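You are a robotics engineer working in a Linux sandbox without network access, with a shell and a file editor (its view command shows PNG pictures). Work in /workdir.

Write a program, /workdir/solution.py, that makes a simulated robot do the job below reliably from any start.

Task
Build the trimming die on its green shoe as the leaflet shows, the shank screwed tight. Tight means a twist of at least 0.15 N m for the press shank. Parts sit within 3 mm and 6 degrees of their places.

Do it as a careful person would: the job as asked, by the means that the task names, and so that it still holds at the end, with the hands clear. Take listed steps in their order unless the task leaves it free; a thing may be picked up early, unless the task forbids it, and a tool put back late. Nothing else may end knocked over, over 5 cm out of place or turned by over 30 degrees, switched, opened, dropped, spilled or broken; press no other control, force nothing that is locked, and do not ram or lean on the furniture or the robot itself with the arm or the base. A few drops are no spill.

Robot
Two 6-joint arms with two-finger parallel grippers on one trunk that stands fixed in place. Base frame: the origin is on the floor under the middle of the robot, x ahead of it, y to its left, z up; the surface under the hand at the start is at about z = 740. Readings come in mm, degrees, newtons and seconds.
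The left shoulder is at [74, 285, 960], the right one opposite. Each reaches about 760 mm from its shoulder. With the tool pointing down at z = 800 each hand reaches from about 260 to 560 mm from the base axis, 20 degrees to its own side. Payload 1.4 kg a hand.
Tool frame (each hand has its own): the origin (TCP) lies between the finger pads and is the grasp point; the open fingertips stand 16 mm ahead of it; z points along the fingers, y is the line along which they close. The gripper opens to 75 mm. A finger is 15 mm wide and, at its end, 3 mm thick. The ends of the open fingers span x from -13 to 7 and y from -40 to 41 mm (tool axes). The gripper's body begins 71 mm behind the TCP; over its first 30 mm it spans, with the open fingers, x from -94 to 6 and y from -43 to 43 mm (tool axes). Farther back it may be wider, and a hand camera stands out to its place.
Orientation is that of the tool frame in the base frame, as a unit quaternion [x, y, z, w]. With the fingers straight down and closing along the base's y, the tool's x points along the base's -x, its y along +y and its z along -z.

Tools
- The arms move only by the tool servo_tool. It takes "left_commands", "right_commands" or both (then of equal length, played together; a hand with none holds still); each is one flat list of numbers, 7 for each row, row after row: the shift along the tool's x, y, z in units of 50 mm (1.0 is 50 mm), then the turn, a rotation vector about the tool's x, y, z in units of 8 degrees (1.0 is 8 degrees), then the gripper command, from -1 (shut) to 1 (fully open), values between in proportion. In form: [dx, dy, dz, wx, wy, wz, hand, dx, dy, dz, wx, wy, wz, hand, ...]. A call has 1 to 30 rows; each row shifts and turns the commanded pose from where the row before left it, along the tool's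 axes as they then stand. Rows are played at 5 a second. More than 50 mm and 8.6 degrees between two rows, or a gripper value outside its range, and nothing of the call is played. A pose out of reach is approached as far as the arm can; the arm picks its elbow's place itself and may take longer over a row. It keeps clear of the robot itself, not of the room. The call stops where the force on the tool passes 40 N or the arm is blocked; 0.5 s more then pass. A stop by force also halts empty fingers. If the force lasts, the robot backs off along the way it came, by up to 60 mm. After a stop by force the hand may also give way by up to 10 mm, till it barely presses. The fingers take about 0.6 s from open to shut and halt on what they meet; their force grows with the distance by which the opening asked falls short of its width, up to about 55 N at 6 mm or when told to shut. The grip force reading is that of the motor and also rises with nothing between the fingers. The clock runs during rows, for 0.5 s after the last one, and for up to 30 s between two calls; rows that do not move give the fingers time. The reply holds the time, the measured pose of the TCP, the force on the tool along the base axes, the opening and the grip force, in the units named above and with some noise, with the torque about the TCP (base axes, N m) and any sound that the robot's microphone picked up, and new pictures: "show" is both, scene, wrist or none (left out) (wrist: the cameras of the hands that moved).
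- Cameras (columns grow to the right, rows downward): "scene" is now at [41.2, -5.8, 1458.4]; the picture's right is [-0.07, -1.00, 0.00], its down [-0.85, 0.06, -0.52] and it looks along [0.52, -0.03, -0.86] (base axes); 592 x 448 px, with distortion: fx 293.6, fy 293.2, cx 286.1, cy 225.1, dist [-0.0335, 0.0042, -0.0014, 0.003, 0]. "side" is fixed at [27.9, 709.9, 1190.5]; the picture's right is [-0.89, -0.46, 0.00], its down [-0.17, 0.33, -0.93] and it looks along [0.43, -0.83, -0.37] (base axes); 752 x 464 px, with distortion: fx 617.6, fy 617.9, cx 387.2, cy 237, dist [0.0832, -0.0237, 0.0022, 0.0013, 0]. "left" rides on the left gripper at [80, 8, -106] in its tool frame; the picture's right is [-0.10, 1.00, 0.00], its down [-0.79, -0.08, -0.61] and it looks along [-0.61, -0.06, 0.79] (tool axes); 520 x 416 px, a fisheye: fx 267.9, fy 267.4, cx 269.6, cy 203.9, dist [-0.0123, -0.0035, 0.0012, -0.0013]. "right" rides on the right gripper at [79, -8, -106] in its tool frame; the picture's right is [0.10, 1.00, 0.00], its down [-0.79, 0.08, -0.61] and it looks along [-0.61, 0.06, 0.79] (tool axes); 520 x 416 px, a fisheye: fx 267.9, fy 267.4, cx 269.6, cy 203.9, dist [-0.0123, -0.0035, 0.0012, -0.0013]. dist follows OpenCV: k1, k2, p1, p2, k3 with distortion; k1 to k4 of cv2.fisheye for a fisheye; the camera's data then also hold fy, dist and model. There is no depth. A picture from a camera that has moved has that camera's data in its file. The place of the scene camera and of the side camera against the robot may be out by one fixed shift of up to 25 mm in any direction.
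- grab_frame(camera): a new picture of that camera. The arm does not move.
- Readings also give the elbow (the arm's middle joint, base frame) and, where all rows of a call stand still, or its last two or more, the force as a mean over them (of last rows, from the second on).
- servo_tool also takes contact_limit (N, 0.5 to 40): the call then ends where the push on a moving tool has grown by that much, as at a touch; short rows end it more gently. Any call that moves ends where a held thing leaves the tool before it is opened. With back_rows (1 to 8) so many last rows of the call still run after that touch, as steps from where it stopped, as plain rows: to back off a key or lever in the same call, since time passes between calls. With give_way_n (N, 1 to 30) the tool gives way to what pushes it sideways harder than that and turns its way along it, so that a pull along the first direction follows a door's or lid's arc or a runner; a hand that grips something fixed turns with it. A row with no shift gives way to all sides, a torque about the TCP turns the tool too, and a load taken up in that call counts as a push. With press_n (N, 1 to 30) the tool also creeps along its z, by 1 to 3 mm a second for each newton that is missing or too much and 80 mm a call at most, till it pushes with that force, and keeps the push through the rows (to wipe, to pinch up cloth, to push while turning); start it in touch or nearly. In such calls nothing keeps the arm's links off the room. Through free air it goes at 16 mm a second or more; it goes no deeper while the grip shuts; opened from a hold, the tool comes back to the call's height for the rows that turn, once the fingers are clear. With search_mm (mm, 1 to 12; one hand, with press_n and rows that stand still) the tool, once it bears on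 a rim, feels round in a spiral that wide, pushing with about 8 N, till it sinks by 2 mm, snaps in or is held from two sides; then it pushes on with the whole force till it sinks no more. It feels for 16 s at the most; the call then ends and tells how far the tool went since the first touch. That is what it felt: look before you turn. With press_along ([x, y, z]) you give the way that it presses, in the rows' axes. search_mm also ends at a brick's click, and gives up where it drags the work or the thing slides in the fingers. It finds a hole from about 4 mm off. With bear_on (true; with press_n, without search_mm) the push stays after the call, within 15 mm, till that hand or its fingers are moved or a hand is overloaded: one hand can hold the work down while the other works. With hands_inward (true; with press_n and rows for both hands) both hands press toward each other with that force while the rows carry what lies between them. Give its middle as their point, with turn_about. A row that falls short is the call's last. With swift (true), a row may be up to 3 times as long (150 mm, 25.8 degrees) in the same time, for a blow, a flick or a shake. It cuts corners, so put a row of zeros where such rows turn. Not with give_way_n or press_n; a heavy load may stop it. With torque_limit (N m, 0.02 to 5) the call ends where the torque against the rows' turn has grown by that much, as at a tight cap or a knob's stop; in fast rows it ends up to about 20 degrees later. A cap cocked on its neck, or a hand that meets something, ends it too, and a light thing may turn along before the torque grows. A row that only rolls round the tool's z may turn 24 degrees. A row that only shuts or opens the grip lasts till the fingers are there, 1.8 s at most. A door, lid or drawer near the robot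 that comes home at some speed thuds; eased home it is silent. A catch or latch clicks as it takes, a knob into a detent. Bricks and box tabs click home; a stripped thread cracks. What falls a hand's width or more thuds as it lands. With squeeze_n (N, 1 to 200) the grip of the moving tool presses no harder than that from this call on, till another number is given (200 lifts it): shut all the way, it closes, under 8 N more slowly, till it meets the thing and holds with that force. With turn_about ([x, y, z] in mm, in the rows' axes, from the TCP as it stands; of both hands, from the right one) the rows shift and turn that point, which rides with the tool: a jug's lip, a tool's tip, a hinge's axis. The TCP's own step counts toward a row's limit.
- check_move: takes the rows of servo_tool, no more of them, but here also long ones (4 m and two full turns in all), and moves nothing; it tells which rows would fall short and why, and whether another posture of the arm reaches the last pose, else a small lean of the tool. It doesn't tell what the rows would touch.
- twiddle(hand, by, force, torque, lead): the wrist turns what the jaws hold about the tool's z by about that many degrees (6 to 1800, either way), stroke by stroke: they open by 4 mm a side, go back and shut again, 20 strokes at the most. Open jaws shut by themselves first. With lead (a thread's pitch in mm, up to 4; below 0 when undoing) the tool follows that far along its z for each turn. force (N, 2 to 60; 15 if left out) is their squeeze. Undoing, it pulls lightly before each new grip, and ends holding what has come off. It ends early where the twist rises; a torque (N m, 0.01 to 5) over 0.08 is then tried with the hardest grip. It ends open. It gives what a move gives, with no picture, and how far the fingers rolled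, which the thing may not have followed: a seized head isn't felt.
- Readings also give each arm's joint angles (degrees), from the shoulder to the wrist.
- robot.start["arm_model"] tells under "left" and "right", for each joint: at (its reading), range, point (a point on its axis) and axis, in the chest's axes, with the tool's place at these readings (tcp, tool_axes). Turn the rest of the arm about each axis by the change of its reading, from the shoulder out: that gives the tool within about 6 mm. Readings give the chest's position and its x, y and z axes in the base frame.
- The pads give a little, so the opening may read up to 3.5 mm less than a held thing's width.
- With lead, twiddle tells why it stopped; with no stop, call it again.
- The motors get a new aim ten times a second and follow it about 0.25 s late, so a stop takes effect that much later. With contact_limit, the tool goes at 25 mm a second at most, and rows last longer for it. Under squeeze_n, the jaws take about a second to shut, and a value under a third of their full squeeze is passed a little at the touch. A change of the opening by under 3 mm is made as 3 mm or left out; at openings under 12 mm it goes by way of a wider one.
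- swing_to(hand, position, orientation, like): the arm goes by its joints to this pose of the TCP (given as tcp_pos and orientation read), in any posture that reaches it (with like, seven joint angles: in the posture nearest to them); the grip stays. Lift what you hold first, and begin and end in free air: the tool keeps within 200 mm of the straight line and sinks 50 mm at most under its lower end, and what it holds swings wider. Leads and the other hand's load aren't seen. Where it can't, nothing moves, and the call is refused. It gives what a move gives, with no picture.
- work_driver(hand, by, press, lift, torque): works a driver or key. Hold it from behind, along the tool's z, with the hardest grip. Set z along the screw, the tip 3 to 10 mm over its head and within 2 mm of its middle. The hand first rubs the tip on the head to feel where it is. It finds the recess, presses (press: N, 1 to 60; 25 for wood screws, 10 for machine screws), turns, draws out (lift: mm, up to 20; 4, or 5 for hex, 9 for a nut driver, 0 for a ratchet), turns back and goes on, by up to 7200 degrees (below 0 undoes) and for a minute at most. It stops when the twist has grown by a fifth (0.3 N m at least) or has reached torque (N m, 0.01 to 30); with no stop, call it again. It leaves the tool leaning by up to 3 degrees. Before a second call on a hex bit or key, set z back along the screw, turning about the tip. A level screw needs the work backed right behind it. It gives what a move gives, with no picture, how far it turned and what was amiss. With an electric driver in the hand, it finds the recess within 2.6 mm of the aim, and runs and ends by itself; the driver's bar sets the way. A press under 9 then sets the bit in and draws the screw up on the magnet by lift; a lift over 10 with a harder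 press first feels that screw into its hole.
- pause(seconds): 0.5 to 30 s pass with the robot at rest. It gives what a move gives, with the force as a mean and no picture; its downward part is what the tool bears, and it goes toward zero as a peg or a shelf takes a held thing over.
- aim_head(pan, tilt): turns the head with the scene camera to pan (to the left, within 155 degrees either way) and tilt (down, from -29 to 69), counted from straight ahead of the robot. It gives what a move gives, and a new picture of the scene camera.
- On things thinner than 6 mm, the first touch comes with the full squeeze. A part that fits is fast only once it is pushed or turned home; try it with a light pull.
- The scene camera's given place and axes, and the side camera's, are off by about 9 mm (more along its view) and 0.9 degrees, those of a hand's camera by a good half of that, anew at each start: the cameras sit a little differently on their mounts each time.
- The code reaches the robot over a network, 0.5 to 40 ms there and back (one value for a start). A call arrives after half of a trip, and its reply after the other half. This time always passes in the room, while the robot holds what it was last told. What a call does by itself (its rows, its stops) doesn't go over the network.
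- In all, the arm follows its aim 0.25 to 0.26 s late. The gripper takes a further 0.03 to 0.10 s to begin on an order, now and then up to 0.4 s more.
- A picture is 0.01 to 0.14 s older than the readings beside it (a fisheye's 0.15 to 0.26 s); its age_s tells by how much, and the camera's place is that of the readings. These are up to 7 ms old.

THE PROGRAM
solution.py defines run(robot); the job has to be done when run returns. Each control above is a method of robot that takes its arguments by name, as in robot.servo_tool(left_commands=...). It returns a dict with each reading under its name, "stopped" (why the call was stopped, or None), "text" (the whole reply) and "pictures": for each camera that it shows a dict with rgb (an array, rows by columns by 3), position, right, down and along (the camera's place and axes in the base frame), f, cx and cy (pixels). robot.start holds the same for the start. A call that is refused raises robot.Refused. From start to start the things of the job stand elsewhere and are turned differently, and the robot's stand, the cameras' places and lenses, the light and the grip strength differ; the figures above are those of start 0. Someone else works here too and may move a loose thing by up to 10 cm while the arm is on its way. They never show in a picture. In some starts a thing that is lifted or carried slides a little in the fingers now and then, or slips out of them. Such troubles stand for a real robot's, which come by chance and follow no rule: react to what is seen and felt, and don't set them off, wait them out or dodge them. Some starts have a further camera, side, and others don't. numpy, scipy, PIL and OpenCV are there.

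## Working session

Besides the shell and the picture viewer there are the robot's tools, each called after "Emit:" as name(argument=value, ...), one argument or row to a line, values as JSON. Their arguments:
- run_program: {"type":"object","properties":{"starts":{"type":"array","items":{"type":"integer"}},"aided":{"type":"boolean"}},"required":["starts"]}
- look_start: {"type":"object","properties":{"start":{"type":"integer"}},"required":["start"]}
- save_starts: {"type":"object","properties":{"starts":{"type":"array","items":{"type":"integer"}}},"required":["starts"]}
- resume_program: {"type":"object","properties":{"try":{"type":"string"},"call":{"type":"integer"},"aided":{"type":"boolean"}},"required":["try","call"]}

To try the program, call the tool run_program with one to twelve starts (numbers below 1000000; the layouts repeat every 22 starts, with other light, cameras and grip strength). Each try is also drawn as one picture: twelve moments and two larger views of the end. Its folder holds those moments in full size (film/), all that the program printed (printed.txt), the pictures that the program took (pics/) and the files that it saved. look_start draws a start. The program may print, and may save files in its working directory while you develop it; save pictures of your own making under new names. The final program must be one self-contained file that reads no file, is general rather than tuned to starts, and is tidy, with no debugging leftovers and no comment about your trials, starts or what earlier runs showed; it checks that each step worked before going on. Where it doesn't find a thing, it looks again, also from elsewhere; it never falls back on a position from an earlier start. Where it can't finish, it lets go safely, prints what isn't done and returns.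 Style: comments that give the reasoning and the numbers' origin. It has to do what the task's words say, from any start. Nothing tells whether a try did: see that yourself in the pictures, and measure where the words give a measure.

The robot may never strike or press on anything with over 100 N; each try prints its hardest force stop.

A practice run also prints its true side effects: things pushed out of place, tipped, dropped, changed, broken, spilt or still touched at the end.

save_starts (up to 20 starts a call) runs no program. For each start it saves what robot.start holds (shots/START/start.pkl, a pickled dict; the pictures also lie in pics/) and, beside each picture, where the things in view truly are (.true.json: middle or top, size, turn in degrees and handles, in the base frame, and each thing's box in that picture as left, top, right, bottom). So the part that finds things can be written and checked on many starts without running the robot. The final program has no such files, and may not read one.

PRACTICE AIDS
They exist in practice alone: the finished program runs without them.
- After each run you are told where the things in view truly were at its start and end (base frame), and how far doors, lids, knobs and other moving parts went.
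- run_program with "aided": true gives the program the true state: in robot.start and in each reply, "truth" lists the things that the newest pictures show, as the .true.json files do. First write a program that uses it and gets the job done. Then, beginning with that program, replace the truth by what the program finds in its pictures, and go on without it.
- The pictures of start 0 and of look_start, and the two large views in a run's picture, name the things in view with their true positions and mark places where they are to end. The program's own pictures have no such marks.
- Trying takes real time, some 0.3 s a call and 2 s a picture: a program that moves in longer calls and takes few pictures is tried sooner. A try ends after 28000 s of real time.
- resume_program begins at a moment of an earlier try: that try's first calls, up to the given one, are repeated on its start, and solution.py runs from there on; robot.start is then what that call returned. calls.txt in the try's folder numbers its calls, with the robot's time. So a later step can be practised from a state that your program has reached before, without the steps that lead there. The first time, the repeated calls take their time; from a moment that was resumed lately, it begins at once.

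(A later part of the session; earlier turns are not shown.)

```bash
cd /workdir && cat src/d_space.py src/e_parts.py src/f_find.py
```

```text
# ---------------------------------------------------------------------------
# Clearance and routes
# ---------------------------------------------------------------------------

# The robot's own platform, neck and arm bases, with the room that check_move wants around them.
BODY = np.array([box((-200, 172), (-462, 462), (768, 862)), drum(50, (850, 1500)),
                 *[drum(62, (850, 1010), x=60, y=y) for y in (-300, 300)]])


def hand_balls(gap):
    """The gripper as balls (x, y, z, radius), close enough together that no pin fits between."""
    balls = []
    for z in np.r_[TIP - 1.2, 11, 6, 0, np.arange(-7, -60, -8.0)]:
        end, thick = (np.interp(-z, -FINGER[:, 0], FINGER[:, k]) for k in (1, 2))
        r = thick / 2
        xs = np.linspace(FINGER_EDGE - 0.8 * r, end + r, max(3, round((FINGER_EDGE - end) / (5 + r))))
        balls += [(x, side * (gap / 2 + r), z, r) for x in xs for side in (-1, 1)]
    balls += [(x, y, -76, 18) for x in np.linspace(-82, -9, 4) for y in np.linspace(-32, 32, 4)]
    balls += [(-44, 0, z, 36) for z in (-105, -135, -166)]
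    balls += [(x, 0, -122, 12) for x in (0, 22, 44, 66)] + [(88, y, -119, 17) for y in (-8, 8)]
    return np.array(balls)


def ball_clearance(solids, T, balls):
    return (distance_to(solids, carry(T, balls[:, :3])) - balls[:, 3]).min(-1)


def limb_clearance(F, solids):
    """The least room around the forearm, the wrist and the motor that stands out ahead of it (all 90 mm thick)."""
    wrist, elbow = F[3][..., :3, 3], F[2][..., :3, 3]
    limb = [F[4][..., :3, 3], carry(F[3], (60, 0, -WRIST_DROP)), wrist, 0.7 * wrist + 0.3 * elbow, 0.4 * wrist + 0.6 * elbow]
    return distance_to(solids, np.stack(limb, -2)).min(-1) - 45


def arm_clearance(arm, q, solids, balls):
    F = arm.links(q)
    return np.minimum(ball_clearance(solids, F[6], balls), limb_clearance(F, solids))


def travel(a, b):
    """The effort of a joint move, in degrees of the big joints."""
    return norm((a - b) * (1, 1, 1, 0.6, 0.6, 0.4))


def route(arm, goal, solids, balls, margin):
    """Joint angles that take the arm to the goal and pass the solids by the margin, or None."""
    def clear(a, b, room_at_ends):
        moves = carry(arm.links(np.array([a, (a + b) / 2, b]))[6], balls[::4, :3])
        count = int(norm(np.diff(moves, axis=0)).max(1).sum() / 16) + 3
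        t = np.linspace(0, 1, count)
        # Next to an end that is tight itself, only ask that the room opens up on the way.
        wanted = np.minimum(margin, np.minimum(room_at_ends[0] + 2 * t * count, room_at_ends[1] + 2 * (1 - t) * count))
        return all((arm_clearance(arm, a + t[part, None] * (b - a), solids, balls) > wanted[part] - 1).all()
                   for part in (slice(count // 2 % 4, None, 4), slice(None)))

    def ways_up(q):
        T, room = arm.links(q)[6], arm_clearance(arm, q, solids, balls)
        inward = unit((arm_base(arm.side) - T[:3, 3]) * (1, 1, 0))
        offsets = np.array([UP * up + inward * back for up, back in
                            ((35, 0), (80, 0), (80, 60), (140, 0), (140, 100), (210, 60), (210, 180), (40, 120))])
        raised = arm.joints_for(shift(*offsets.T) @ T)
        ways = [v for v in raised[arm.room(raised) > 1] if clear(q, v, (room, margin))]
        if len(ways) < 2:  # it is hemmed in, so try any joint move that takes the hand well up
            raised = q + np.random.default_rng(0).normal(size=(300, 6)) * (12, 20, 20, 25, 20, 20)
            raised = raised[(arm.room(raised) > 1) & (arm.links(raised)[6][:, 2, 3] > T[2, 3] + 100)]
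            ways += [v for v in raised[:30] if clear(q, v, (room, margin))][:5]
        return [(q, room)] + [(v, margin) for v in ways]

    start = arm.joints()
    ends = arm_clearance(arm, np.array([start, goal]), solids, balls)
    if clear(start, goal, ends):
        return [goal]
    ups, downs = ways_up(start), ways_up(goal)
    pairs = sorted(((a, b) for a in ups for b in downs),
                   key=lambda p: travel(start, p[0][0]) + travel(p[0][0], p[1][0]) + travel(p[1][0], goal))
    for (a, room_a), (b, room_b) in pairs:
        if clear(a, b, (room_a, room_b)):
            return [a, b, goal]
    for (a, room_a), (b, room_b) in pairs[::-1]:
        over = np.r_[(a[0] + b[0]) / 2, 0, 85, 80, (a[4:] + b[4:]) / 2]  # drawn in and high up
        if clear(a, over, (room_a, margin)) and clear(over, b, (margin, room_b)):
            return [a, over, b, goal]
    return None


def tilted(yaw, pitch, roll=0.0):
    """A tool pointing down, turned by yaw, its fingers swung away from the camera's side by pitch."""
    return rz(yaw) @ ry(-np.asarray(pitch, float)) @ rx(roll) @ DOWN


def viewpoints(arm, target, ranges, aside=15.0, count=1500):
    """Random postures whose camera has the target well clear of the fingers; with the camera's places."""
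    rng = np.random.default_rng(1)
    towards = heading(target - arm_base(arm.side))
    T = tilted(towards + rng.uniform(-115, 115, count), rng.uniform(-40, 50, count), rng.uniform(-30, 30, count))
    camera = T @ arm.calibration.mount(arm.side)
    sight = camera @ ry(rng.uniform(-aside, aside, count)) @ rx(rng.uniform(18, 28, count))
    eyes = target - sight[:, :3, 2] * rng.uniform(*ranges, (count, 1))
    q = arm.joints_for(moved_to(T, eyes - camera[:, :3, 3]))
    good = arm.room(q) > 4
    return q[good], eyes[good]
# ---------------------------------------------------------------------------
# The parts. Each has its origin in its middle and z up as it is built in. The sizes
# were measured by fitting these shapes to pictures from the hand cameras.
# ---------------------------------------------------------------------------

TABLE_TOP, MAT_TOP, SHOE_TOP = 740.0, 752.0, 784.0
BRUSH = 1.5  # the bench counts as this much lower, since fingertips on so soft an arm may brush it
MAT_HALF = np.array([134.0, 400.0])
DOWEL_PLACES = [(x, y) for x in (-38, 38) for y in (-25, 25)]
PILLAR_PLACES = [(-76, 0), (76, 0)]
SHOE = Shape([prism(oblong((-105, 105), (-54.9, 54.9)), (-31, 0), step=7),
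              prism(oval(30.5, 10.7), (-31, 0), hole=True),
              *[prism(oval(6.2, x=x, y=y), (-31, 0), hole=True) for x, y in DOWEL_PLACES],
              *[prism(oval(8.2, x=x, y=y), (-31, 0), hole=True) for x, y in PILLAR_PLACES]],
             [box((-105, 105), (-55, 55), (-32, 0))])  # its origin is on its top

MAT = Shape([prism(oblong(*np.outer(MAT_HALF, (-1, 1))), (-12, 0), step=15)], [box(*np.outer(MAT_HALF, (-1, 1)), (-12, 0))])
RACK = Shape([prism(oblong((-46, 46), (-95, 95)), (0, 22), step=6),
              *[prism(oval(6.3, x=-25, y=y), (0, 22), hole=True) for y in (-75, -25, 25, 75)]],
             [box((-47, 47), (-95, 95), (0, 22))])
BARS = [((-76, 76), (-62, -48)), ((-76, 76), (48, 62)), ((-8, 8), (-48, 48))]
BATTENS = Shape([prism(oblong(*bar), (0, 8)) for bar in BARS], [box(*bar, (0, 8)) for bar in BARS])


def leaflet():
    """An A3 sheet that leans back at 62 degrees; its origin is the middle of its foot."""
    edges = prism(oblong((0, 297), (-210, 210)), (-1, 0), step=12)
    edges[:, :12] = carry(ry(-62), edges[:, :12].reshape(-1, 3)).reshape(-1, 12)
    return Shape([edges], [hull([(x, y, z) for y in (-210, 210) for x, z in ((1, 0), (190, 0), (141, 262))])])


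LEAFLET = leaflet()


def tube(radius, height, bore=0.0):
    return turned([(radius, -height / 2), (radius, height / 2)], (bore, bore))


def plate(thickness, opening, hole):
    z = (-thickness / 2, thickness / 2)
    return Shape([prism(oblong((-96, 96), (-22.9, 22.9)), z, step=6), prism(oval(*opening), z, hole=True),
                  *[prism(oval(hole, x=x), z, hole=True) for x, _ in PILLAR_PLACES]], [box((-96, 96), (-23, 23), z)])


def die_block():
    z, notch = (-9, 9), oval(32, 11.6, y=19, start=0, end=-181)
    return Shape([prism(np.r_[[(-52, 19.2), (-52, -19.2), (52, -19.2), (52, 19.2)], notch], z),
                  *[prism(oval(6.8, x=x, y=-5.5), z, hole=True) for x in (-38, 38)]],
                 [box((-52, 52), (-19.3, 7.5), z),
                  *[hull([(end * x, y, h) for x, y in ((12, 7.5), (27, 12), (32, 19.3), (52, 19.3), (52, 0), (12, 0))
                          for h in z]) for end in (-1, 1)]])


def punch():
    blade, head, stud = (-26, 16), (16, 26), (26, 38)
    return Shape([prism(oval(30, 10), blade), prism(oblong((-36.6, 36.6), (-15.6, 15.6)), head), prism(oval(4.5), stud)],
                 [drum(30, blade, 10), box((-37, 37), (-16, 16), head), drum(4.7, stud)])


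JAW_ROOM = 6.0  # between a part and each open finger: three times the arm's usual miss
PAD = np.array([(0, 4), (0, 8), (0, 12), (3, 12)], float)  # spots on a finger's pad, as (x, z)


def grips(width, face, middles, pitches=range(-180, 180, 6), base=np.eye(4), extra=0.0):
    """Ways to close the jaws along y on a face (x range, z range), with a pad's middle near one of the
    given (x, z): the tool's poses in the part's frame, the width, a cost for a weak or slanting hold,
    and how far the fingers reach down the face."""
    k, spot, pitch = (v.ravel() for v in np.meshgrid(range(len(middles)), range(len(PAD)), pitches))
    aside, ahead = PAD[spot].T
    x, z = np.array(middles, float)[k].T
    G = shift(x, 0, z) @ tilted(0, pitch) @ shift(-aside, 0, -ahead)
    points = np.array([(u, 0, v) for u in np.arange(face[0][0], face[0][1] + 0.1, 2) for v in np.arange(*face[1], 1.0)])
    across, _, along = np.moveaxis(carry(inv(G), points + 0.5 * UP), -1, 0)
    on = ((-14 < along) & (along < TIP - 1) & (across < FINGER_EDGE - 1)
          & (across > np.interp(-along, -FINGER[:, 0], FINGER[:, 1]) + 1))
    count = on.sum(1) + 1e-9
    scatter = sum((on * v ** 2).sum(1) / count - ((on * v).sum(1) / count) ** 2 for v in (across, along))
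    span = np.sqrt(12 * np.maximum(scatter, 0))  # the length of a line of contact that resists twisting as well
    cost = (12 / np.maximum(span, 1)) ** 2 + (ahead / 12) ** 3 + (x / 10) ** 2 + (np.minimum(abs(pitch), 70) / 70) ** 2
    good = span > 5.5
    return base @ G[good], np.full(good.sum(), width), cost[good] + extra, TIP - np.where(on, along, TIP).min(1)[good]


class Kind:
    """What is known about one kind of part, and the seats (poses in the shoe's frame) that it goes to."""

    def __init__(self, name, colour, shape, ways, seats, lead, weight, push=6.0, turns=24, flips=False, rests=(0,), propped=0, leans=()):
        self.name, self.colour, self.shape, self.seats, self.flips = name, colour, shape, seats, flips
        self.grips, self.widths, self.costs, self.depths = (np.concatenate(column) for column in zip(*ways))
        self.gaps = np.minimum(self.widths + 2 * JAW_ROOM, WIDE_OPEN)
        self.lead = lead  # how far above its seat it first meets what guides it
        self.weight, self.push = weight, push  # newtons; the push is what it gets at its seat
        self.round, self.tight, self.propped = turns > 2, push > 20, propped
        self.leans = np.r_[0, leans, np.negative(leans)]  # degrees about its x axis that its guides allow
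        self.spins = rz(np.arange(turns) * 360 / turns)
        self.likes = np.concatenate([self.spins, self.spins @ rx(180)]) if flips else self.spins
        points = shape.edges[shape.edges[:, 12] != RIM, :3]
        _, picks = np.unique(np.round(points / 7), axis=0, return_index=True)
        self.points, self.corners = points[picks], points[ConvexHull(points).vertices]
        self.rests = [shift(z=-carry(rx(a), self.corners)[:, 2].min()) @ rx(a) for a in rests]  # on a level at z = 0
        self.stands = self.rests + ([shift(z=propped - self.corners[:, 2].min())] if propped else [])
        balls = hand_balls(self.gaps.min())
        self.outer_balls = balls[ConvexHull(balls[:, :3]).vertices]
        self.outer_places = np.c_[self.outer_balls[:, :3], np.ones(len(self.outer_balls))] @ self.grips.swapaxes(1, 2)


def seats(places, z):
    return [shift(x, y, z) for x, y in places]


def round_grips(radius, z, middles, **more):
    return [grips(2 * radius, ((0, 0), z), [(0, m) for m in middles], **more)]


def end_grips(length, radius):
    middles = [(x, z) for x in (-radius / 2, 0, radius / 2) for z in (0, radius / 2)]
    return [grips(length, ((-radius, radius),) * 2, middles, (-5, 0, 5), rx(turn), extra=1) for turn in (90, -90)]


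def flat_grips(width, x, z, middles, base=np.eye(4)):
    return [grips(width, ((-x, x), z), middles, range(-66, 67, 6), base)]


PIN = Kind("dowel pin", "grey", turned([(5.3, -22), (5.8, -21), (5.8, 21), (5.3, 22)]), round_grips(6, (-21, 21), (12, 15, 18)) + end_grips(44, 4),
           seats(DOWEL_PLACES, -6), 28, 0.4, 33, flips=True, rests=(0, 90))
BLOCK = Kind("die block", "grey", die_block(), [way for turn in (0, 180)
                                        for way in flat_grips(27.6, 16, (-9, 9), [(0, 2), (0, 6)], shift(y=-5.5) @ rz(turn))],
             [rz(turn) @ shift(0, -19.5, 9) for turn in (0, 180)], 16, 4.0, turns=1, leans=(2.5, 4.5, 7, 9.5))
PILLAR = Kind("guide pillar", "grey", tube(7.8, 122), round_grips(8, (-60, 60), (15, 30, 45, 54)), seats(PILLAR_PLACES, 33), 28, 1.9, 27, flips=True, rests=(90,), propped=6)
COLLAR = Kind("stop collar", "red", tube(12.9, 23.6, 8.6), round_grips(13, (-12, 12), (0, 4, 8)),
              seats(PILLAR_PLACES, 12), 94, 0.4, flips=True, rests=(0, 90))
STRIPPER = Kind("stripper plate", "grey", plate(8, (33.8, 13.8), 9.2), flat_grips(46, 30, (-4, 4), [(x, z) for x in (-8, 0, 8) for z in (0, 3)]),
                [shift(z=28)], 70, 4.0, turns=2, propped=8, leans=(4, 8))
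SPRING = Kind("die spring", "yellow", tube(13.5, 27.4, 8.6), round_grips(13.5, (-14, 14), (0, 4, 8)),
              seats(PILLAR_PLACES, 46), 62, 0.2, flips=True, rests=(0, 90))
PLATE = Kind("punch plate", "blue", plate(10, (32, 12.2), 11.7), flat_grips(46, 30, (-5, 5), [(x, z) for x in (-8, 0, 8) for z in (0, 3)]),
             [shift(z=65)], 34, 5.3, turns=2, propped=8, leans=(4, 8, 12))
BUSH = Kind("guide bush", "orange", turned([(11.2, -8.8), (11.2, 0.7), (14.3, 0.7), (14.3, 8.8)], (8.7, 8.7)),
            round_grips(14.4, (1, 9), (3.5, 5, 6.5)) + round_grips(11.3, (-9, -1), (-6,)), seats(PILLAR_PLACES, 70), 33, 0.4, 27, rests=(0, 66, 90, 180))
PUNCH = Kind("punch", "grey", punch(), flat_grips(32, 30, (16, 26), [(x, z) for x in (-8, 0, 8) for z in (20, 23)])
             + round_grips(30, (-26, 10), (-20, -14, -7, 0), base=rz(90), extra=2),
             [shift(z=54)], 42, 4.9, turns=2, rests=(0, 82), leans=(4, 7, 10))
SHANK = Kind("press shank", "grey", turned([(12.3, -20), (12.3, 4), (10, 4.5), (12.3, 14), (12.3, 18), (10.5, 20)], (4.8, 0)),
             round_grips(12.5, (-19, 19), (-12, -4, 4, 12)) + end_grips(40, 8), [shift(z=105)], 7, 1.2, rests=(0, 90, 180))
KINDS = [PIN, BLOCK, PILLAR, COLLAR, STRIPPER, SPRING, PLATE, BUSH, PUNCH, SHANK]  # in the leaflet's order


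class Part:
    def __init__(self, kind, T, leaning=False):
        self.kind, self.T, self.leaning = kind, T, leaning
        self.seat, self.proud = None, 0.0  # once it is built in: its pose in the shoe's frame, and how far above that it is
        self.pushes = 0  # how often it was taken again to be pushed home

    def solids(self):
        return placed(self.T, self.kind.shape.solids)
# ---------------------------------------------------------------------------
# Finding things. Many shots vote on the colour at each spot above the bench; patches of a
# thing's colour and outline are candidates, and a fit of its edges confirms and places them.
# ---------------------------------------------------------------------------

CELL = 3.0
PLAN = np.stack(np.meshgrid(np.arange(165, 840, CELL), np.arange(-660, 661, CELL), [0.0], indexing="ij"), -1)[:, :, 0]
# (log red/green, log blue/green), less the mat's in the same camera, which cancels its colour cast.
COLOURS = {"green": (-0.03, 0), "wood": (0.36, -0.18), "grey": (0.21, 0.15), "blue": (-0.19, 0.63),
           "red": (0.95, 0), "yellow": (0.38, -0.75), "orange": (0.6, -0.27)}


def chroma(rgb):
    light = np.log(cv2.GaussianBlur(rgb, (0, 0), 0.7).astype(np.float32) + 10)
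    return light[..., ::2] - light[..., 1:2]


def view_worth(shot, points, blockers=()):
    """How well a shot shows points: by nearness and steepness, and 0 where they are out of its sight."""
    to_eye = shot.T[:3, 3] - points
    worth = np.maximum(unit(to_eye)[:, 2] - 0.25, 0) * (300 / norm(to_eye)) ** 3
    at = np.nonzero(worth > 0.015)[0]
    at = at[shot.shows(points[at])]
    seen = np.zeros(len(points))
    seen[at] = worth[at] * ~hidden(blockers, shot.T[:3, 3], points[at], grow=-3)
    return seen


def best_views(shots, point, blockers=(), count=5):
    worth = np.array([view_worth(shot, point[None], blockers)[0] for shot in shots])
    return [shots[k] for k in np.argsort(-worth)[:count] if worth[k] > 0]


def patches(values, solids, heights, yaws, count, allowed=True, rim=14.0):
    """Where in the plan the outline of some solids stands out most against a rim around it, as (contrast, pose)."""
    reach = -solids[..., 3].min() * 1.42 + rim
    span = CELL * np.arange(-(reach // CELL), reach // CELL + 1)
    grid = np.stack(np.meshgrid(span, span, heights, indexing="ij"), -1)
    contrasts = []
    for yaw in yaws:
        apart = distance_to(placed(rz(yaw), solids), grid).min(-1)
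        inside, around = np.clip(0.5 - apart / CELL, 0, 1), (apart > 2) & (apart < 2 + rim)
        contrasts.append(cv2.filter2D(values, -1, inside / inside.sum() - around / around.sum()))
    best, turn, found = np.where(allowed, np.max(contrasts, 0), -1), np.argmax(contrasts, 0), []
    for _ in range(count):
        at = np.unravel_index(best.argmax(), best.shape)
        found.append((best[at], shift(*PLAN[at]) @ rz(yaws[turn[at]])))
        best[norm(PLAN - PLAN[at]) < 4 + 0.4 * reach] = -1
    return found


def find_green(shot, shape, level, yaws, percentiles):
    """In the head camera's picture the shoe is the greenest 3 % of the plan, and the mat the next 20 %."""
    green = sample(chroma(shot.rgb), shot.pixel(PLAN + level * UP)) @ (-0.67, -0.33)
    _, T = patches(np.clip(green, *np.percentile(green, percentiles)), shape.solids, [-1], yaws, 1, rim=20)[0]
    return shift(z=level) @ T


def ground(solids, points):
    """The height of the highest of some solids under each point, or else the table's."""
    level = np.full(np.shape(points)[:-1], TABLE_TOP)
    for planes in solids:
        z, up = -(points[..., :2] @ planes[:, :2].T + planes[:, 3]) / (planes[:, 2] + 1e-9), planes[:, 2] > -1e-9
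        top = z[..., up].min(-1)
        level = np.where((top > level) & (top > z[..., ~up].max(-1)), top, level)
    return level


def settle(kind, T, supports, axis):
    """Lets a part down onto the supports; astride an edge along that axis it tips for as long as its middle sinks."""
    poses = moved_to(steps_poses(np.outer(np.radians(np.arange(-44, 45, 2)), np.r_[0, 0, 0, axis])) @ T, T[:3, 3])
    points = carry(poses, kind.points)
    lift, k = (ground(supports, points) - points[..., 2]).max(1), len(poses) // 2
    for step in (-1, 1):
        while 0 < k < len(poses) - 1 and lift[k + step] < lift[k] - 0.02:
            k += step
    return shift(z=lift[k]) @ poses[k]


def doubt(T, mm, degrees, leaning):
    """How far off a part's pose may be; one that lies flat can only shift and turn on its support."""
    tilt = 4 if leaning else 0.7
    return in_frame(T, spread(mm, mm, 2 if leaning else 0.7, tilt, tilt, degrees))


class Survey:
    """What some shots show of the bench. Parts may lie on the supports; the blockers hide what is behind them."""

    def __init__(self, shots, greens, mat, supports, blockers):
        self.shots, self.mat, self.supports, self.blockers, self.shares = shots, mat, supports, blockers, {}
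        self.ground = PLAN + ground(supports, PLAN)[..., None] * UP
        self.labels = []
        for shot in shots:
            colour = chroma(shot.rgb) - greens[shot.taken[0]]
            self.labels.append(np.argmin([((colour - np.float32(c)) ** 2).sum(-1) for c in COLOURS.values()], 0).astype(np.uint8))

    def share(self, colour, height):
        """For each spot of the plan, the share of the shots that show that colour so high above the bench."""
        height = 6 * round(height / 6)
        if height not in self.shares:
            points = self.ground.reshape(-1, 3) + height * UP
            votes = np.zeros((len(COLOURS), len(points)), np.float32)
            for shot, labels in zip(self.shots, self.labels):
                worth = view_worth(shot, points, self.blockers)
                at = np.nonzero(worth)[0]
                u, v = np.round(shot.pixel(points[at])).astype(int).T
                votes[labels[v, u], at] += worth[at]
            self.shares[height] = (votes / (votes.sum(0) + 0.03)).reshape(-1, *PLAN.shape[:2])
        return self.shares[height][list(COLOURS).index(colour)]

    def fixture(self, shape, colour, height, yaws, allowed, cov, others=NOTHING):
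        """The best fit of a thing that stands on the bench and has its origin there."""
        _, T = patches(self.share(colour, height), shape.solids, [height - 2], yaws, 1, allowed)[0]
        T = shift(z=ground(self.supports, T[:3, 3])) @ T
        views = best_views(self.shots, T[:3, 3] + height * UP, count=8)
        return Fit(views, shape, T, cov, np.concatenate([self.blockers, others]))

    def parts(self, kind, count, others, allowed):
        """Up to that many parts of a kind, the likeliest first."""
        found, blockers = [], np.concatenate([self.blockers, others])
        for rest in kind.stands:
            lying = abs(rest[2, 2]) < 0.5
            height = rest[2, 3] + 5 if lying else carry(rest, kind.corners)[:, 2].max()
            free = allowed & (distance_to(blockers, self.ground + max(height - 3, 4) * UP) > 3)
            yaws = np.arange(0, 180, 10 if lying or not kind.round else 180)
            # An outline does not tell a part's ends apart, and a squat one does not even tell its direction.
            sides = np.ptp(carry(rest, kind.corners)[:, :2], axis=0)
            period = 360 if len(kind.spins) == 1 or (lying and not kind.flips) else 180
            ends = range(0, period, 30 if lying and sides.max() < 1.6 * sides.min() else 180)
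            for contrast, T in patches(self.share(kind.colour, height), placed(rest, kind.shape.solids),
                                       np.arange(3, height, 6), yaws, 2 * count + 3, free):
                if contrast > 0.15:
                    fits = [self.confirm(kind, T @ rz(end) @ rest, blockers) for end in ends]
                    fit = max(fits, key=lambda fit: fit.score)
                    if fit.count > 40 and distance_to(others, carry(fit.T, kind.points)).min() > -3:
                        fit.rank = (fit.score + 0.4 * contrast) * (0.5 + 0.5 * self.stands_out(fit))
                        found.append(fit)
        parts = []
        for fit in sorted(found, key=lambda fit: -fit.rank):
            if fit.rank > 0.3 and all(norm((fit.T - part.T)[:3, 3]) > 14 for part in parts):
                parts.append(Part(kind, fit.T, fit.leaning))
                parts[-1].fit = fit
        self.spare = parts[count:]
        return parts[:count]

    def stands_out(self, fit):
        """The share of a fit's outline that has bare bench (green or wood) beside it."""
        beside = [cv2.remap(self.labels[self.shots.index(s.shot)], np.float32(s.uv + 4 * s.normals)[None], None,
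                            cv2.INTER_NEAREST)[0, s.outline] for s in fit.sights]
        return np.mean(np.r_[np.hstack(beside), 9] < 2)

    def confirm(self, kind, T, blockers):
        """The best fit among the ways in which a part may have settled within a few millimetres of a candidate."""
        propped = carry(T, kind.corners)[:, 2].min()  # by the rack or the battens
        fits = []
        for aside in (0, -3, 3, -7, 7):
            for across, along in (self.mat[:3, :2].T, self.mat[:3, 1::-1].T):
                guess = shift(z=propped) @ settle(kind, shift(*aside * across) @ T, self.supports, along)
                if all(angle(guess[2, :3], fit.guess[2, :3]) > 5 or abs(guess - fit.guess)[2, 3] > 3 for fit in fits):
                    leaning = angle(guess[2, :3], T[2, :3]) > 1 or 0.05 < abs(T[2, 2]) < 0.5
                    fits.append(Fit(best_views(self.shots, guess[:3, 3], blockers), kind.shape, guess,
                                    doubt(guess, 3, 6, leaning), blockers))
                    fits[-1].guess, fits[-1].leaning = guess, leaning
        return max(fits, key=lambda fit: fit.score - 0.04 * fit.leaning)
```

```bash
cd /workdir && cat src/g_plan.py src/h_bench.py
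```

```text
# ---------------------------------------------------------------------------
# Choosing grips, and stops on the way for a part that cannot go to its seat in one move
# ---------------------------------------------------------------------------

HOVER = 45.0  # back from a grip, from where the camera sees the part past the fingertips
MOVE_COST = 8.0  # a further move is as bad as a grip with barely a millimetre of room


def raised(arm, T, height):
    """Joint angles for a tool pose lifted by that much, and drawn in a little if the arm is at full stretch."""
    q = arm.joints_for(shift(z=height) @ T)
    inward = unit((arm_base(arm.side) - T[:3, 3]) * (1, 1, 0))
    return q if arm.room(q) > 2 else arm.stretch_to(shift(*(UP + 0.4 * inward) * height) @ T)


def cramp(distances, balls):
    """The cost of little room; an error of the hand's angle counts for more far from the fingertips."""
    room = ((distances - balls[:, 3]) / (1 + norm(balls[:, :3] - TIP * UP) / 70)).min(-1)
    return np.where(room > 1.0, (3 / np.maximum(room, 1.0)) ** 2, np.inf)


class Stances:
    """How an arm can hold a part at pose T: a cost for each grip and each of the poses that look alike.

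    The hand comes and goes along its fingers, and has to carry the part as far as rise above T.
    At the end of its reach it may take or leave a flat part with one of the leans.
    """

    def __init__(self, arm, kind, T, solids, rise, spins, leans=(0,), seat=None):
        self.spins, self.leans = np.repeat(spins, len(leans), 0), np.tile(leans, len(spins))
        self.arm, self.kind, self.T, self.seat, self.likes = arm, kind, T, seat, self.spins @ rx(self.leans)
        self.poses = T @ self.likes
        self.solids = solids, placed(T, kind.shape.solids)
        # As a first bound only the bench is in the way.
        floor = min(carry(T, kind.corners)[:, 2].min(), MAT_TOP) - BRUSH
        self.costs = cramp(np.einsum("lk,gbk->glb", self.poses[:, 2], kind.outer_places) - floor, kind.outer_balls)
        at = np.nonzero(np.isfinite(self.costs))
        tools = self.tools(*at)
        room = np.where(tools[:, 2, 2] < 0.2, arm.room(arm.joints_for(tools), kind.weight), -1)  # never from below
        for lift, back in ((rise, 0), (0, HOVER)):
            near = room > 1
            room[near] = np.minimum(room[near], arm.room(arm.joints_for(shift(z=lift) @ tools[near] @ shift(z=-back))))
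        self.reach = np.full_like(self.costs, np.inf)
        self.reach[at] = np.where(room > 1, 6 / np.maximum(room, 1), np.inf)
        self.reach += 2 * (kind.round and abs(T[2, 2]) < 0.5)  # it may roll
        self.reach += (self.leans / 4) ** 2 + 3 * (self.leans != 0)
        if seat is None:  # a lean takes one finger up the part's side
            depths = kind.depths[:, None] - np.outer(kind.widths * abs(kind.grips[:, 1, 1]), np.radians(abs(self.leans)) / 2)
            self.reach += np.where(self.leans, np.maximum(9 - depths, 0) ** 2, 0)
        self.costs += self.reach
        self.best, self.checked = self.costs.min(1), np.zeros(len(kind.grips), bool)

    def tools(self, grips, likes):
        return self.poses[likes] @ self.kind.grips[grips]

    def check(self, grips):
        """Takes everything in the way into account for those grips; this is slow, so it is done on demand."""
        grips = grips[~self.checked[grips]]
        for gap in np.unique(self.kind.gaps[grips]):
            chosen = grips[self.kind.gaps[grips] == gap]
            rows, likes = np.nonzero(np.isfinite(self.costs[chosen]))
            at, balls = (chosen[rows], likes), hand_balls(gap)
            tools, around = self.tools(*at), self.solids[0]
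            costs = self.reach[at] + cramp(distance_to(np.concatenate(self.solids), carry(tools, balls[:, :3])), balls)
            for back in (0, HOVER):
                fits = np.isfinite(costs)
                F = self.arm.links(self.arm.joints_for(tools[fits] @ shift(z=-back)))
                costs[fits] += np.where((limb_clearance(F, around) > 8) & (ball_clearance(around, F[6], balls[-22:]) > 3), 0, np.inf)
            self.costs[at] = costs
        self.checked[grips], self.best[grips] = True, self.costs[grips].min(1)

    def like(self, grip):
        return self.costs[grip].argmin()

    def add(self, at, costs):
        self.reach[at] += costs
        self.costs[at] += costs
        self.best = self.costs.min(1)

    def shun(self, failed):
        """Adds a cost for holding the hand much as in a try that failed."""
        at = np.nonzero(np.isfinite(self.costs))
        for T in failed:
            self.add(at, 4 * np.exp(-((self.tools(*at) - T)[:, :3, :3] ** 2).sum((1, 2)) / 0.4))

    def prefer_strength(self):
        """Adds a cost for stances in which the arm gives way before the part has had its push."""
        at = np.nonzero(np.isfinite(self.costs))
        self.add(at, (np.maximum(self.kind.push - self.arm.strength(self.arm.joints_for(self.tools(*at))), 0) / 3) ** 2)

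    def prefer_long_strokes(self):
        """Adds a cost for how few degrees the hand can turn the part clockwise from each stance."""
        self.check(np.arange(len(self.best)))
        free, self.strokes = self.costs < 5, np.zeros(self.costs.shape)
        for k in range(1, len(self.likes)):
            free = free & np.roll(self.costs < 5, k, 1)
            self.strokes += free * 360 / len(self.likes)
        self.costs += (120 / (self.strokes + 15)) ** 2
        self.best = self.costs.min(1)


Move = namedtuple("Move", "cost part grip source target")


def cheapest_moves(kind, starts, stops, goals, direct=True, most=3):
    """The cheapest chain of moves from a start over any stops to a goal, as (cost, [(grip, from, to)]).

    Each place is a list of Stances, one for each arm. Chains are tried on the bounds, and the
    grips in them are checked, until one holds up.
    """
    places = starts + stops + goals
    first, last = len(starts), len(starts) + len(stops)
    while True:
        table = np.array([[stances.best for stances in place] for place in places])  # place, arm, grip
        to_go, rounds = np.r_[np.full(last, np.inf), np.zeros(len(goals))], []
        for left in range(most if stops else 1, 0, -1):
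            if left == 1 and not direct:
                to_go[last:] = np.inf
            onward = (table + to_go[:, None, None])[first:]
            rounds.append((onward.argmin(0) + first, onward.min(0) + kind.costs + MOVE_COST))
            to_go[:last] = (table[:last] + rounds[-1][1]).min((1, 2))
        here, chain, sure = to_go[:first].argmin(), [], True
        cost = to_go[here]
        while np.isfinite(cost) and here < last:
            targets, onward = rounds.pop()
            totals = table[here] + onward
            arm, grip = np.unravel_index(totals.argmin(), totals.shape)
            there = targets[arm, grip]
            chain.append((grip, places[here][arm], places[there][arm]))
            rivals = np.argsort(table[here, arm] + table[there, arm] + kind.costs, kind="stable")[:40]
            for stances in chain[-1][1:]:
                sure &= stances.checked[grip]
                stances.check(np.union1d(rivals, grip))
            here = there
        if sure:
            return cost, chain


def resting_places(kind, mat, things, count=8):
    """Poses in which a part could be set down on the roomiest spots of the mat."""
    inside = lambda points: (MAT_HALF - abs(carry(inv(mat), points)[..., :2])).min(-1)
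    spots = carry(mat, [(x, y, 0) for x in range(-105, 106, 15) for y in range(-375, 376, 15)])
    worth = np.min([distance_to(things, spots + 4 * UP), distance_to(things, spots + 20 * UP),
                    inside(spots) + 25, np.full(len(spots), 75)], 0) - spots[:, 0] / 20
    places = []
    for _ in range(count):
        spot = spots[worth.argmax()]
        worth[norm(spots - spot) < 85] = -np.inf
        for rest in kind.rests:
            turns = 1 if kind.round and abs(rest[2, 2]) > 0.5 else 12 if kind.flips or len(kind.spins) == 2 else 24
            places += list(shift(*spot) @ rz(15 * np.arange(turns)) @ rest)
    points = carry(np.array(places), kind.points)
    return np.array(places)[(distance_to(things, points).min(1) > 10) & (inside(points).min(1) > 3)]


def best_hold(kind, options):
    """The cost, grip and Stances of the best way to hold a part where it is."""
    cost, chain = cheapest_moves(kind, [options], [], [options])
    return (cost, *chain[0][:2]) if chain else (np.inf, None, None)


def next_move(arms, kind, starts, rests, goals, solids, failed, direct):
    """The first move of the best way to build in a part of that kind, or None.

    starts has each loose part with the solids around it, rests the poses in which it may be set
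    down, and goals each free seat with its pose in the room.
    """
    def place(T, around, *how):
        options = [Stances(arm, kind, T, around, *how) for arm in arms]
        for stances in options:
            stances.shun([tool for tool in failed if norm((tool - T)[:3, 3]) < 150])
        return options

    sources = [place(part.T, around, 30, kind.likes, kind.leans) for part, around in starts]
    # A part may be let go 2 mm above its seat.
    targets = [place(shift(z=2) @ T, solids, kind.lead + 10, kind.spins, kind.leans, seat) for seat, T in goals]
    for stances in sum(targets, []):
        stances.prefer_strength()
    cost, chain = cheapest_moves(kind, sources, [], targets, direct)
    if cost > 2 * MOVE_COST + 6:  # no chain of two moves costs less
        # Only a part that can fall over has to be stood up, and only for that may it lean at a stop.
        stops = [place(T, solids, 30, kind.likes, kind.leans if len(kind.rests) > 1 and T[2, 2] > 0.5 else (0,)) for T in rests]
        cost, chain = cheapest_moves(kind, sources, stops, targets, direct)
    if not chain:
        return None
    part = next(part for (part, _), source in zip(starts, sources) if chain[0][1] in source)
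    return Move(cost, part, *chain[0])
# ---------------------------------------------------------------------------
# The bench: what stands where, and how the arms get about on it and look at it
# ---------------------------------------------------------------------------

PARK = np.array([-60.0, 5, 80, 80, 90, 0])  # swung out to the arm's own side, out of the head camera's view
# Views that cover all that a hand can reach on its own side: the spot looked at, and the spot under the camera.
VIEWS = ((290, 130, 290, 130), (290, 430, 290, 430), (430, 450, 400, 520), (600, 450, 520, 470), (720, 330, 560, 330),
         (560, 200, 500, 230), (430, 280, 330, 280), (400, 20, 380, 60), (640, 60, 480, 140))
ALL_PARTS = box((-500, 2000), (-2000, 2000), (0, 900))  # nothing but the leaflet stands higher
OPEN_HAND = hand_balls(WIDE_OPEN)


class Trouble(Exception):
    """A step has not gone as planned."""

    part, shots = None, ()  # a part that has to be looked for, and pictures that may show it


class Stopped(Trouble):
    """The arm has not got where it was sent."""


class Bench:
    def __init__(self, robot):
        self.robot, self.calibration = robot, Calibration()
        self.arms = [Arm(robot, name, self.calibration) for name in SIDES]
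        self.arm = None  # only one arm is over the bench at a time
        self.parts, self.held, self.in_hand = [], None, None  # in_hand is the held part's pose in the tool frame
        self.mat, self.greens = None, {}
        self.floor, self.leaflet, self.holders = np.r_[BODY, [ALL_PARTS]], NOTHING, NOTHING

    def things(self, *without):
        return np.concatenate([self.leaflet, self.holders, placed(self.calibration.shoe(), SHOE.solids)]
                              + [part.solids() for part in self.parts if part not in without])

    def solids(self, *without):
        return np.concatenate([self.floor, self.things(*without)])

    def of_kind(self, kind, built):
        return [part for part in self.parts if part.kind is kind and (part.seat is not None) == built]

    def free_seats(self, kind):
        return [seat for seat in kind.seats if not any(seat is part.seat for part in self.parts)]

    def use(self, arm):
        if self.arm not in (arm, None):
            self.go(PARK, 0)
        self.arm = arm

    def must(self, moved):
        if not moved:
            raise Stopped(f"the arm did not get there: {self.arm.stop}")

    def go(self, q, rest=3):
        balls = hand_balls(WIDE_OPEN * (self.arm.grip + 1) / 2 if self.held is None else self.arm.gap)
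        if self.held:
            points = carry(self.in_hand, self.held.kind.points)
            balls = np.r_[balls, np.c_[points, np.zeros(len(points))]]
        for margin in (14, 8, 4) if np.isfinite(q).all() else ():
            path = route(self.arm, q, self.solids(self.held), balls, margin)
            if path:
                return self.must(self.arm.follow(path, 0.7 if self.held else 1.0, rest))
        raise Trouble("no clear way for the arm")

    def update_poses(self):
        for part in self.parts:
            if part.seat is not None:
                part.T = self.calibration.shoe() @ part.seat @ shift(z=part.proud)
        if self.held:
            self.held.T = self.arm.tool() @ self.in_hand

    def look(self):
        """A picture from the hand, which also serves to calibrate if the shoe is in it."""
        shot = self.arm.shoot()
        self.update_poses()
        shot.shoe = self.calibration.learn_from_shoe(
            shot, np.concatenate([self.holders] + [part.solids() for part in self.parts]))
        self.update_poses()
        return shot

    def views(self, target, ranges, aside, high=True):
        """Postures from which the arm in use sees a spot, and the camera's places."""
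        q, eyes = viewpoints(self.arm, target, ranges, aside, 3000)
        good = arm_clearance(self.arm, q, np.r_[self.solids(), [ALL_PARTS] if high else NOTHING], OPEN_HAND) > 15
        good &= ~hidden(np.r_[BODY, self.leaflet], target, eyes)
        return q[good], eyes[good]

    def tour(self, postures):
        """Takes the arm through some postures, each time to the nearest that is left."""
        postures = list(postures)
        while postures:
            try:
                self.go(postures.pop(np.argmin([travel(q, self.arm.q) for q in postures])))
                yield
            except Trouble:
                continue  # the other views will have to do

    def calibrate(self):
        """Eight pictures of the shoe from postures as different as can be; two of them also show the fingers."""
        arm, shoe = self.arm, self.calibration.shoe()[:3, 3]
        q, eyes = self.views(shoe, (200, 430), 25)
        good = (angle(eyes - shoe, UP) < 52) & (eyes[:, 0] < shoe[0] + 40)
        q, eyes = q[good], eyes[good]
        chosen = [np.argmin(angle(eyes - shoe, UP) + abs(norm(eyes - shoe) - 300) / 5)]
        while len(chosen) < 8:
            chosen.append(norm(q[:, None] - q[chosen]).min(1).argmax())
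        self.go(q[chosen[0]], 0)  # the plainest view comes first, while the errors are largest
        shots = []
        for _ in self.tour(q[chosen]):
            shots.append(arm.shoot())
            if len(shots) <= 2:
                self.calibration.learn_from_fingers(arm, shots[-1])
                shots[-1].T = self.calibration.camera(*shots[-1].taken)
            shots[-1].shoe = self.calibration.learn_from_shoe(shots[-1])
            arm.set_opening(20 if len(shots) == 1 else WIDE_OPEN)
        if sum(shot.shoe.used for shot in shots) < 5:
            raise Trouble("the hand cameras do not find the shoe")
        return shots

    def sweep(self):
        """Pictures of the bench on the side of the arm in use."""
        postures = []
        for x, y, eye_x, eye_y in VIEWS:
            q, eyes = self.views(np.array([x, y * self.arm.side, MAT_TOP]), (280, 380), 12)
            if len(q):
                postures.append(q[np.argmin(norm(eyes - (eye_x, eye_y * self.arm.side, 1050)) + 0.3 * travel(q, self.arm.q))])
        return [self.look() for _ in self.tour(postures)]

    def circle(self, spot, count, ranges=(220, 320), slant=40, high=True):
        """Pictures of a spot from directions as different as can be, with the arm on its side."""
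        self.use(self.arms[0] if spot[1] > 0 else self.arms[1])
        self.arm.set_opening(WIDE_OPEN)
        q, eyes = self.views(spot, ranges, 12, high)
        if not len(q):
            return []
        ways = unit(eyes - spot)
        penalty = np.maximum(angle(ways, UP) - slant, 0) + 0.03 * travel(q, self.arm.q)
        chosen = [np.argmin(penalty + 0.3 * abs(angle(ways, UP) - slant / 2))]
        while len(chosen) < count:
            chosen.append(np.argmax(angle(ways[:, None], ways[chosen]).min(1) - 2 * penalty))
        return [self.look() for _ in self.tour(q[chosen])]

    def side_view(self, part):
        """A picture of a built-in part from so low that its height shows, and from another side than the hand's now."""
        self.update_poses()
        self.arm.set_opening(WIDE_OPEN)
        points = carry(part.T, part.kind.points)
        top, others = points[points[:, 2] > points[:, 2].max() - 2], self.things(part)
        spot, eye = top.mean(0), self.calibration.camera(*self.arm.state())[:3, 3]
        q, eyes = self.views(spot, (170, 260), 15, high=False)
        cost = (abs(angle(eyes - spot, UP) - 48) / 4 + np.maximum(45 - angle(eyes - spot, eye - spot), 0) / 5
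                + travel(q, self.arm.q) / 25)
        best = np.argsort(cost)[:12]
        cost = [cost[k] + 8 * hidden(others, eyes[k], top + UP).mean() for k in best]
        return [self.look() for _ in self.tour(q[best[np.argsort(cost)[:1]]])]

    def survey(self, shots, supports=NOTHING):
        for shot in shots:
            shot.T = self.calibration.camera(*shot.taken)
            shot.ignore(self.leaflet)
        return Survey(shots, self.greens, self.mat, np.r_[placed(self.mat, MAT.solids), supports],
                      np.r_[self.leaflet, self.holders, placed(self.calibration.shoe(), SHOE.solids)])

    def take_stock(self):
        """Finds the shoe with the head, calibrates on it, and then finds all else with the hands."""
        for arm in self.arms:
            arm.set_opening(WIDE_OPEN)
            arm.follow([PARK])
        overview = Shot(self.robot.aim_head(pan=0, tilt=58)["pictures"]["scene"])
        shoe = Fit([overview], SHOE, find_green(overview, SHOE, SHOE_TOP, np.arange(0, 180, 6), (88, 99)),
                   spread(9, 9, 3, 1, 1, 5)).T
        self.calibration.set_shoe(shoe, 15, 2.5)
        # Until it is found, the leaflet is taken to stand anywhere behind the shoe.
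        self.leaflet = np.array([box((shoe[0, 3] + 70, 2000), shoe[1, 3] + np.array([-220, 220]), (0, 975))])
        shots = []
        for arm in self.arms:
            self.use(arm)
            shots += self.calibrate() + self.sweep()
        self.find_fixtures(shots, shift(*(self.calibration.shoe() - shoe)[:2, 3])
                           @ find_green(overview, MAT, MAT_TOP, np.arange(-24, 25, 3), (55, 85)))
        survey = self.survey(shots)
        # Large and coloured parts come first, so that no small steel part is taken for a piece of them.
        for kind in (PLATE, STRIPPER, COLLAR, SPRING, BUSH, PUNCH, BLOCK, SHANK, PILLAR, PIN):
            self.add_parts(survey, kind)
        self.find_battens(survey)

    def find_fixtures(self, shots, mat):
        shoe = placed(self.calibration.shoe(), SHOE.solids)
        self.mat = Fit(shots[::2], MAT, mat, spread(9, 9, 0.1, 0.01, 0.01, 2), shoe).T
        spots = carry(self.mat, [(x, y, 0) for x in range(-120, 121, 12) for y in range(-390, 391, 12)])
        for side in SIDES.values():
            self.greens[side] = np.median(np.vstack([sample(chroma(shot.rgb), shot.pixel(spots[view_worth(shot, spots, shoe) > 0]))
                                                     for shot in shots if shot.taken[0] == side]), 0)
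        self.leaflet = self.holders = NOTHING
        survey, on_mat = self.survey(shots), carry(inv(self.mat), PLAN)
        leaflet = survey.fixture(LEAFLET, "grey", 6, np.arange(-20, 21, 4), on_mat[..., 0] > 120, spread(10, 30, 0.1, 0.01, 0.5, 3))
        rack = survey.fixture(RACK, "wood", 22, np.arange(-90, 270, 10), self.within(-30), spread(4, 4, 0.5, 0.01, 0.01, 5))
        self.leaflet, self.holders = placed(leaflet.T, LEAFLET.solids), placed(rack.T, RACK.solids)
        self.floor = np.r_[BODY, [box((160, 2000), (-2000, 2000), (0, TABLE_TOP - BRUSH))],
                           placed(shift(z=-BRUSH) @ self.mat, MAT.solids)]

    def find_battens(self, survey):
        allowed = self.within(-30) & (distance_to(survey.blockers, survey.ground + UP) > 55)
        battens = survey.fixture(BATTENS, "wood", 8, np.arange(-30, 31, 5), allowed, spread(4, 4, 0.5, 0.01, 0.01, 3), self.things())
        self.holders = np.r_[self.holders, placed(battens.T, BATTENS.solids)]

    def within(self, margin):
        """The spots of the plan that are on the mat, or by that much beside it."""
        return (abs(carry(inv(self.mat), PLAN)[..., :2]) < MAT_HALF + margin).all(-1)

    def add_parts(self, survey, kind, allowed=None):
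        missing = len(kind.seats) - sum(part.kind is kind for part in self.parts)
        # In front of the mat the table ends within 85 mm, and the floor beyond is as grey as steel.
        allowed = (self.within(140) if allowed is None else allowed) & (carry(inv(self.mat), PLAN)[..., 0] > -MAT_HALF[0] - 85)
        found = survey.parts(kind, missing, np.concatenate([NOTHING] + [part.solids() for part in self.parts]), allowed)
        self.parts += found
        return found

    def search(self, kind, spot=None, close_ups=()):
        """Looks for a part that is not where it was thought to be: around a spot, or else all over the bench."""
        if spot is None:
            shots, allowed = [], self.within(300)
            for arm in self.arms:
                self.use(arm)
                arm.set_opening(WIDE_OPEN)
                shots += self.sweep()
        else:
            shots = [*close_ups, *self.circle(np.r_[spot[:2], MAT_TOP], 5)]
            allowed = norm(PLAN[..., :2] - spot[:2]) < 170
        under = [placed(self.calibration.shoe(), SHOE.solids), NOTHING if kind.propped else self.holders]
        under += [part.solids() for part in self.parts if part.seat is not None and not part.kind.round]
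        return self.add_parts(self.survey(shots, np.concatenate(under)), kind, allowed)
```

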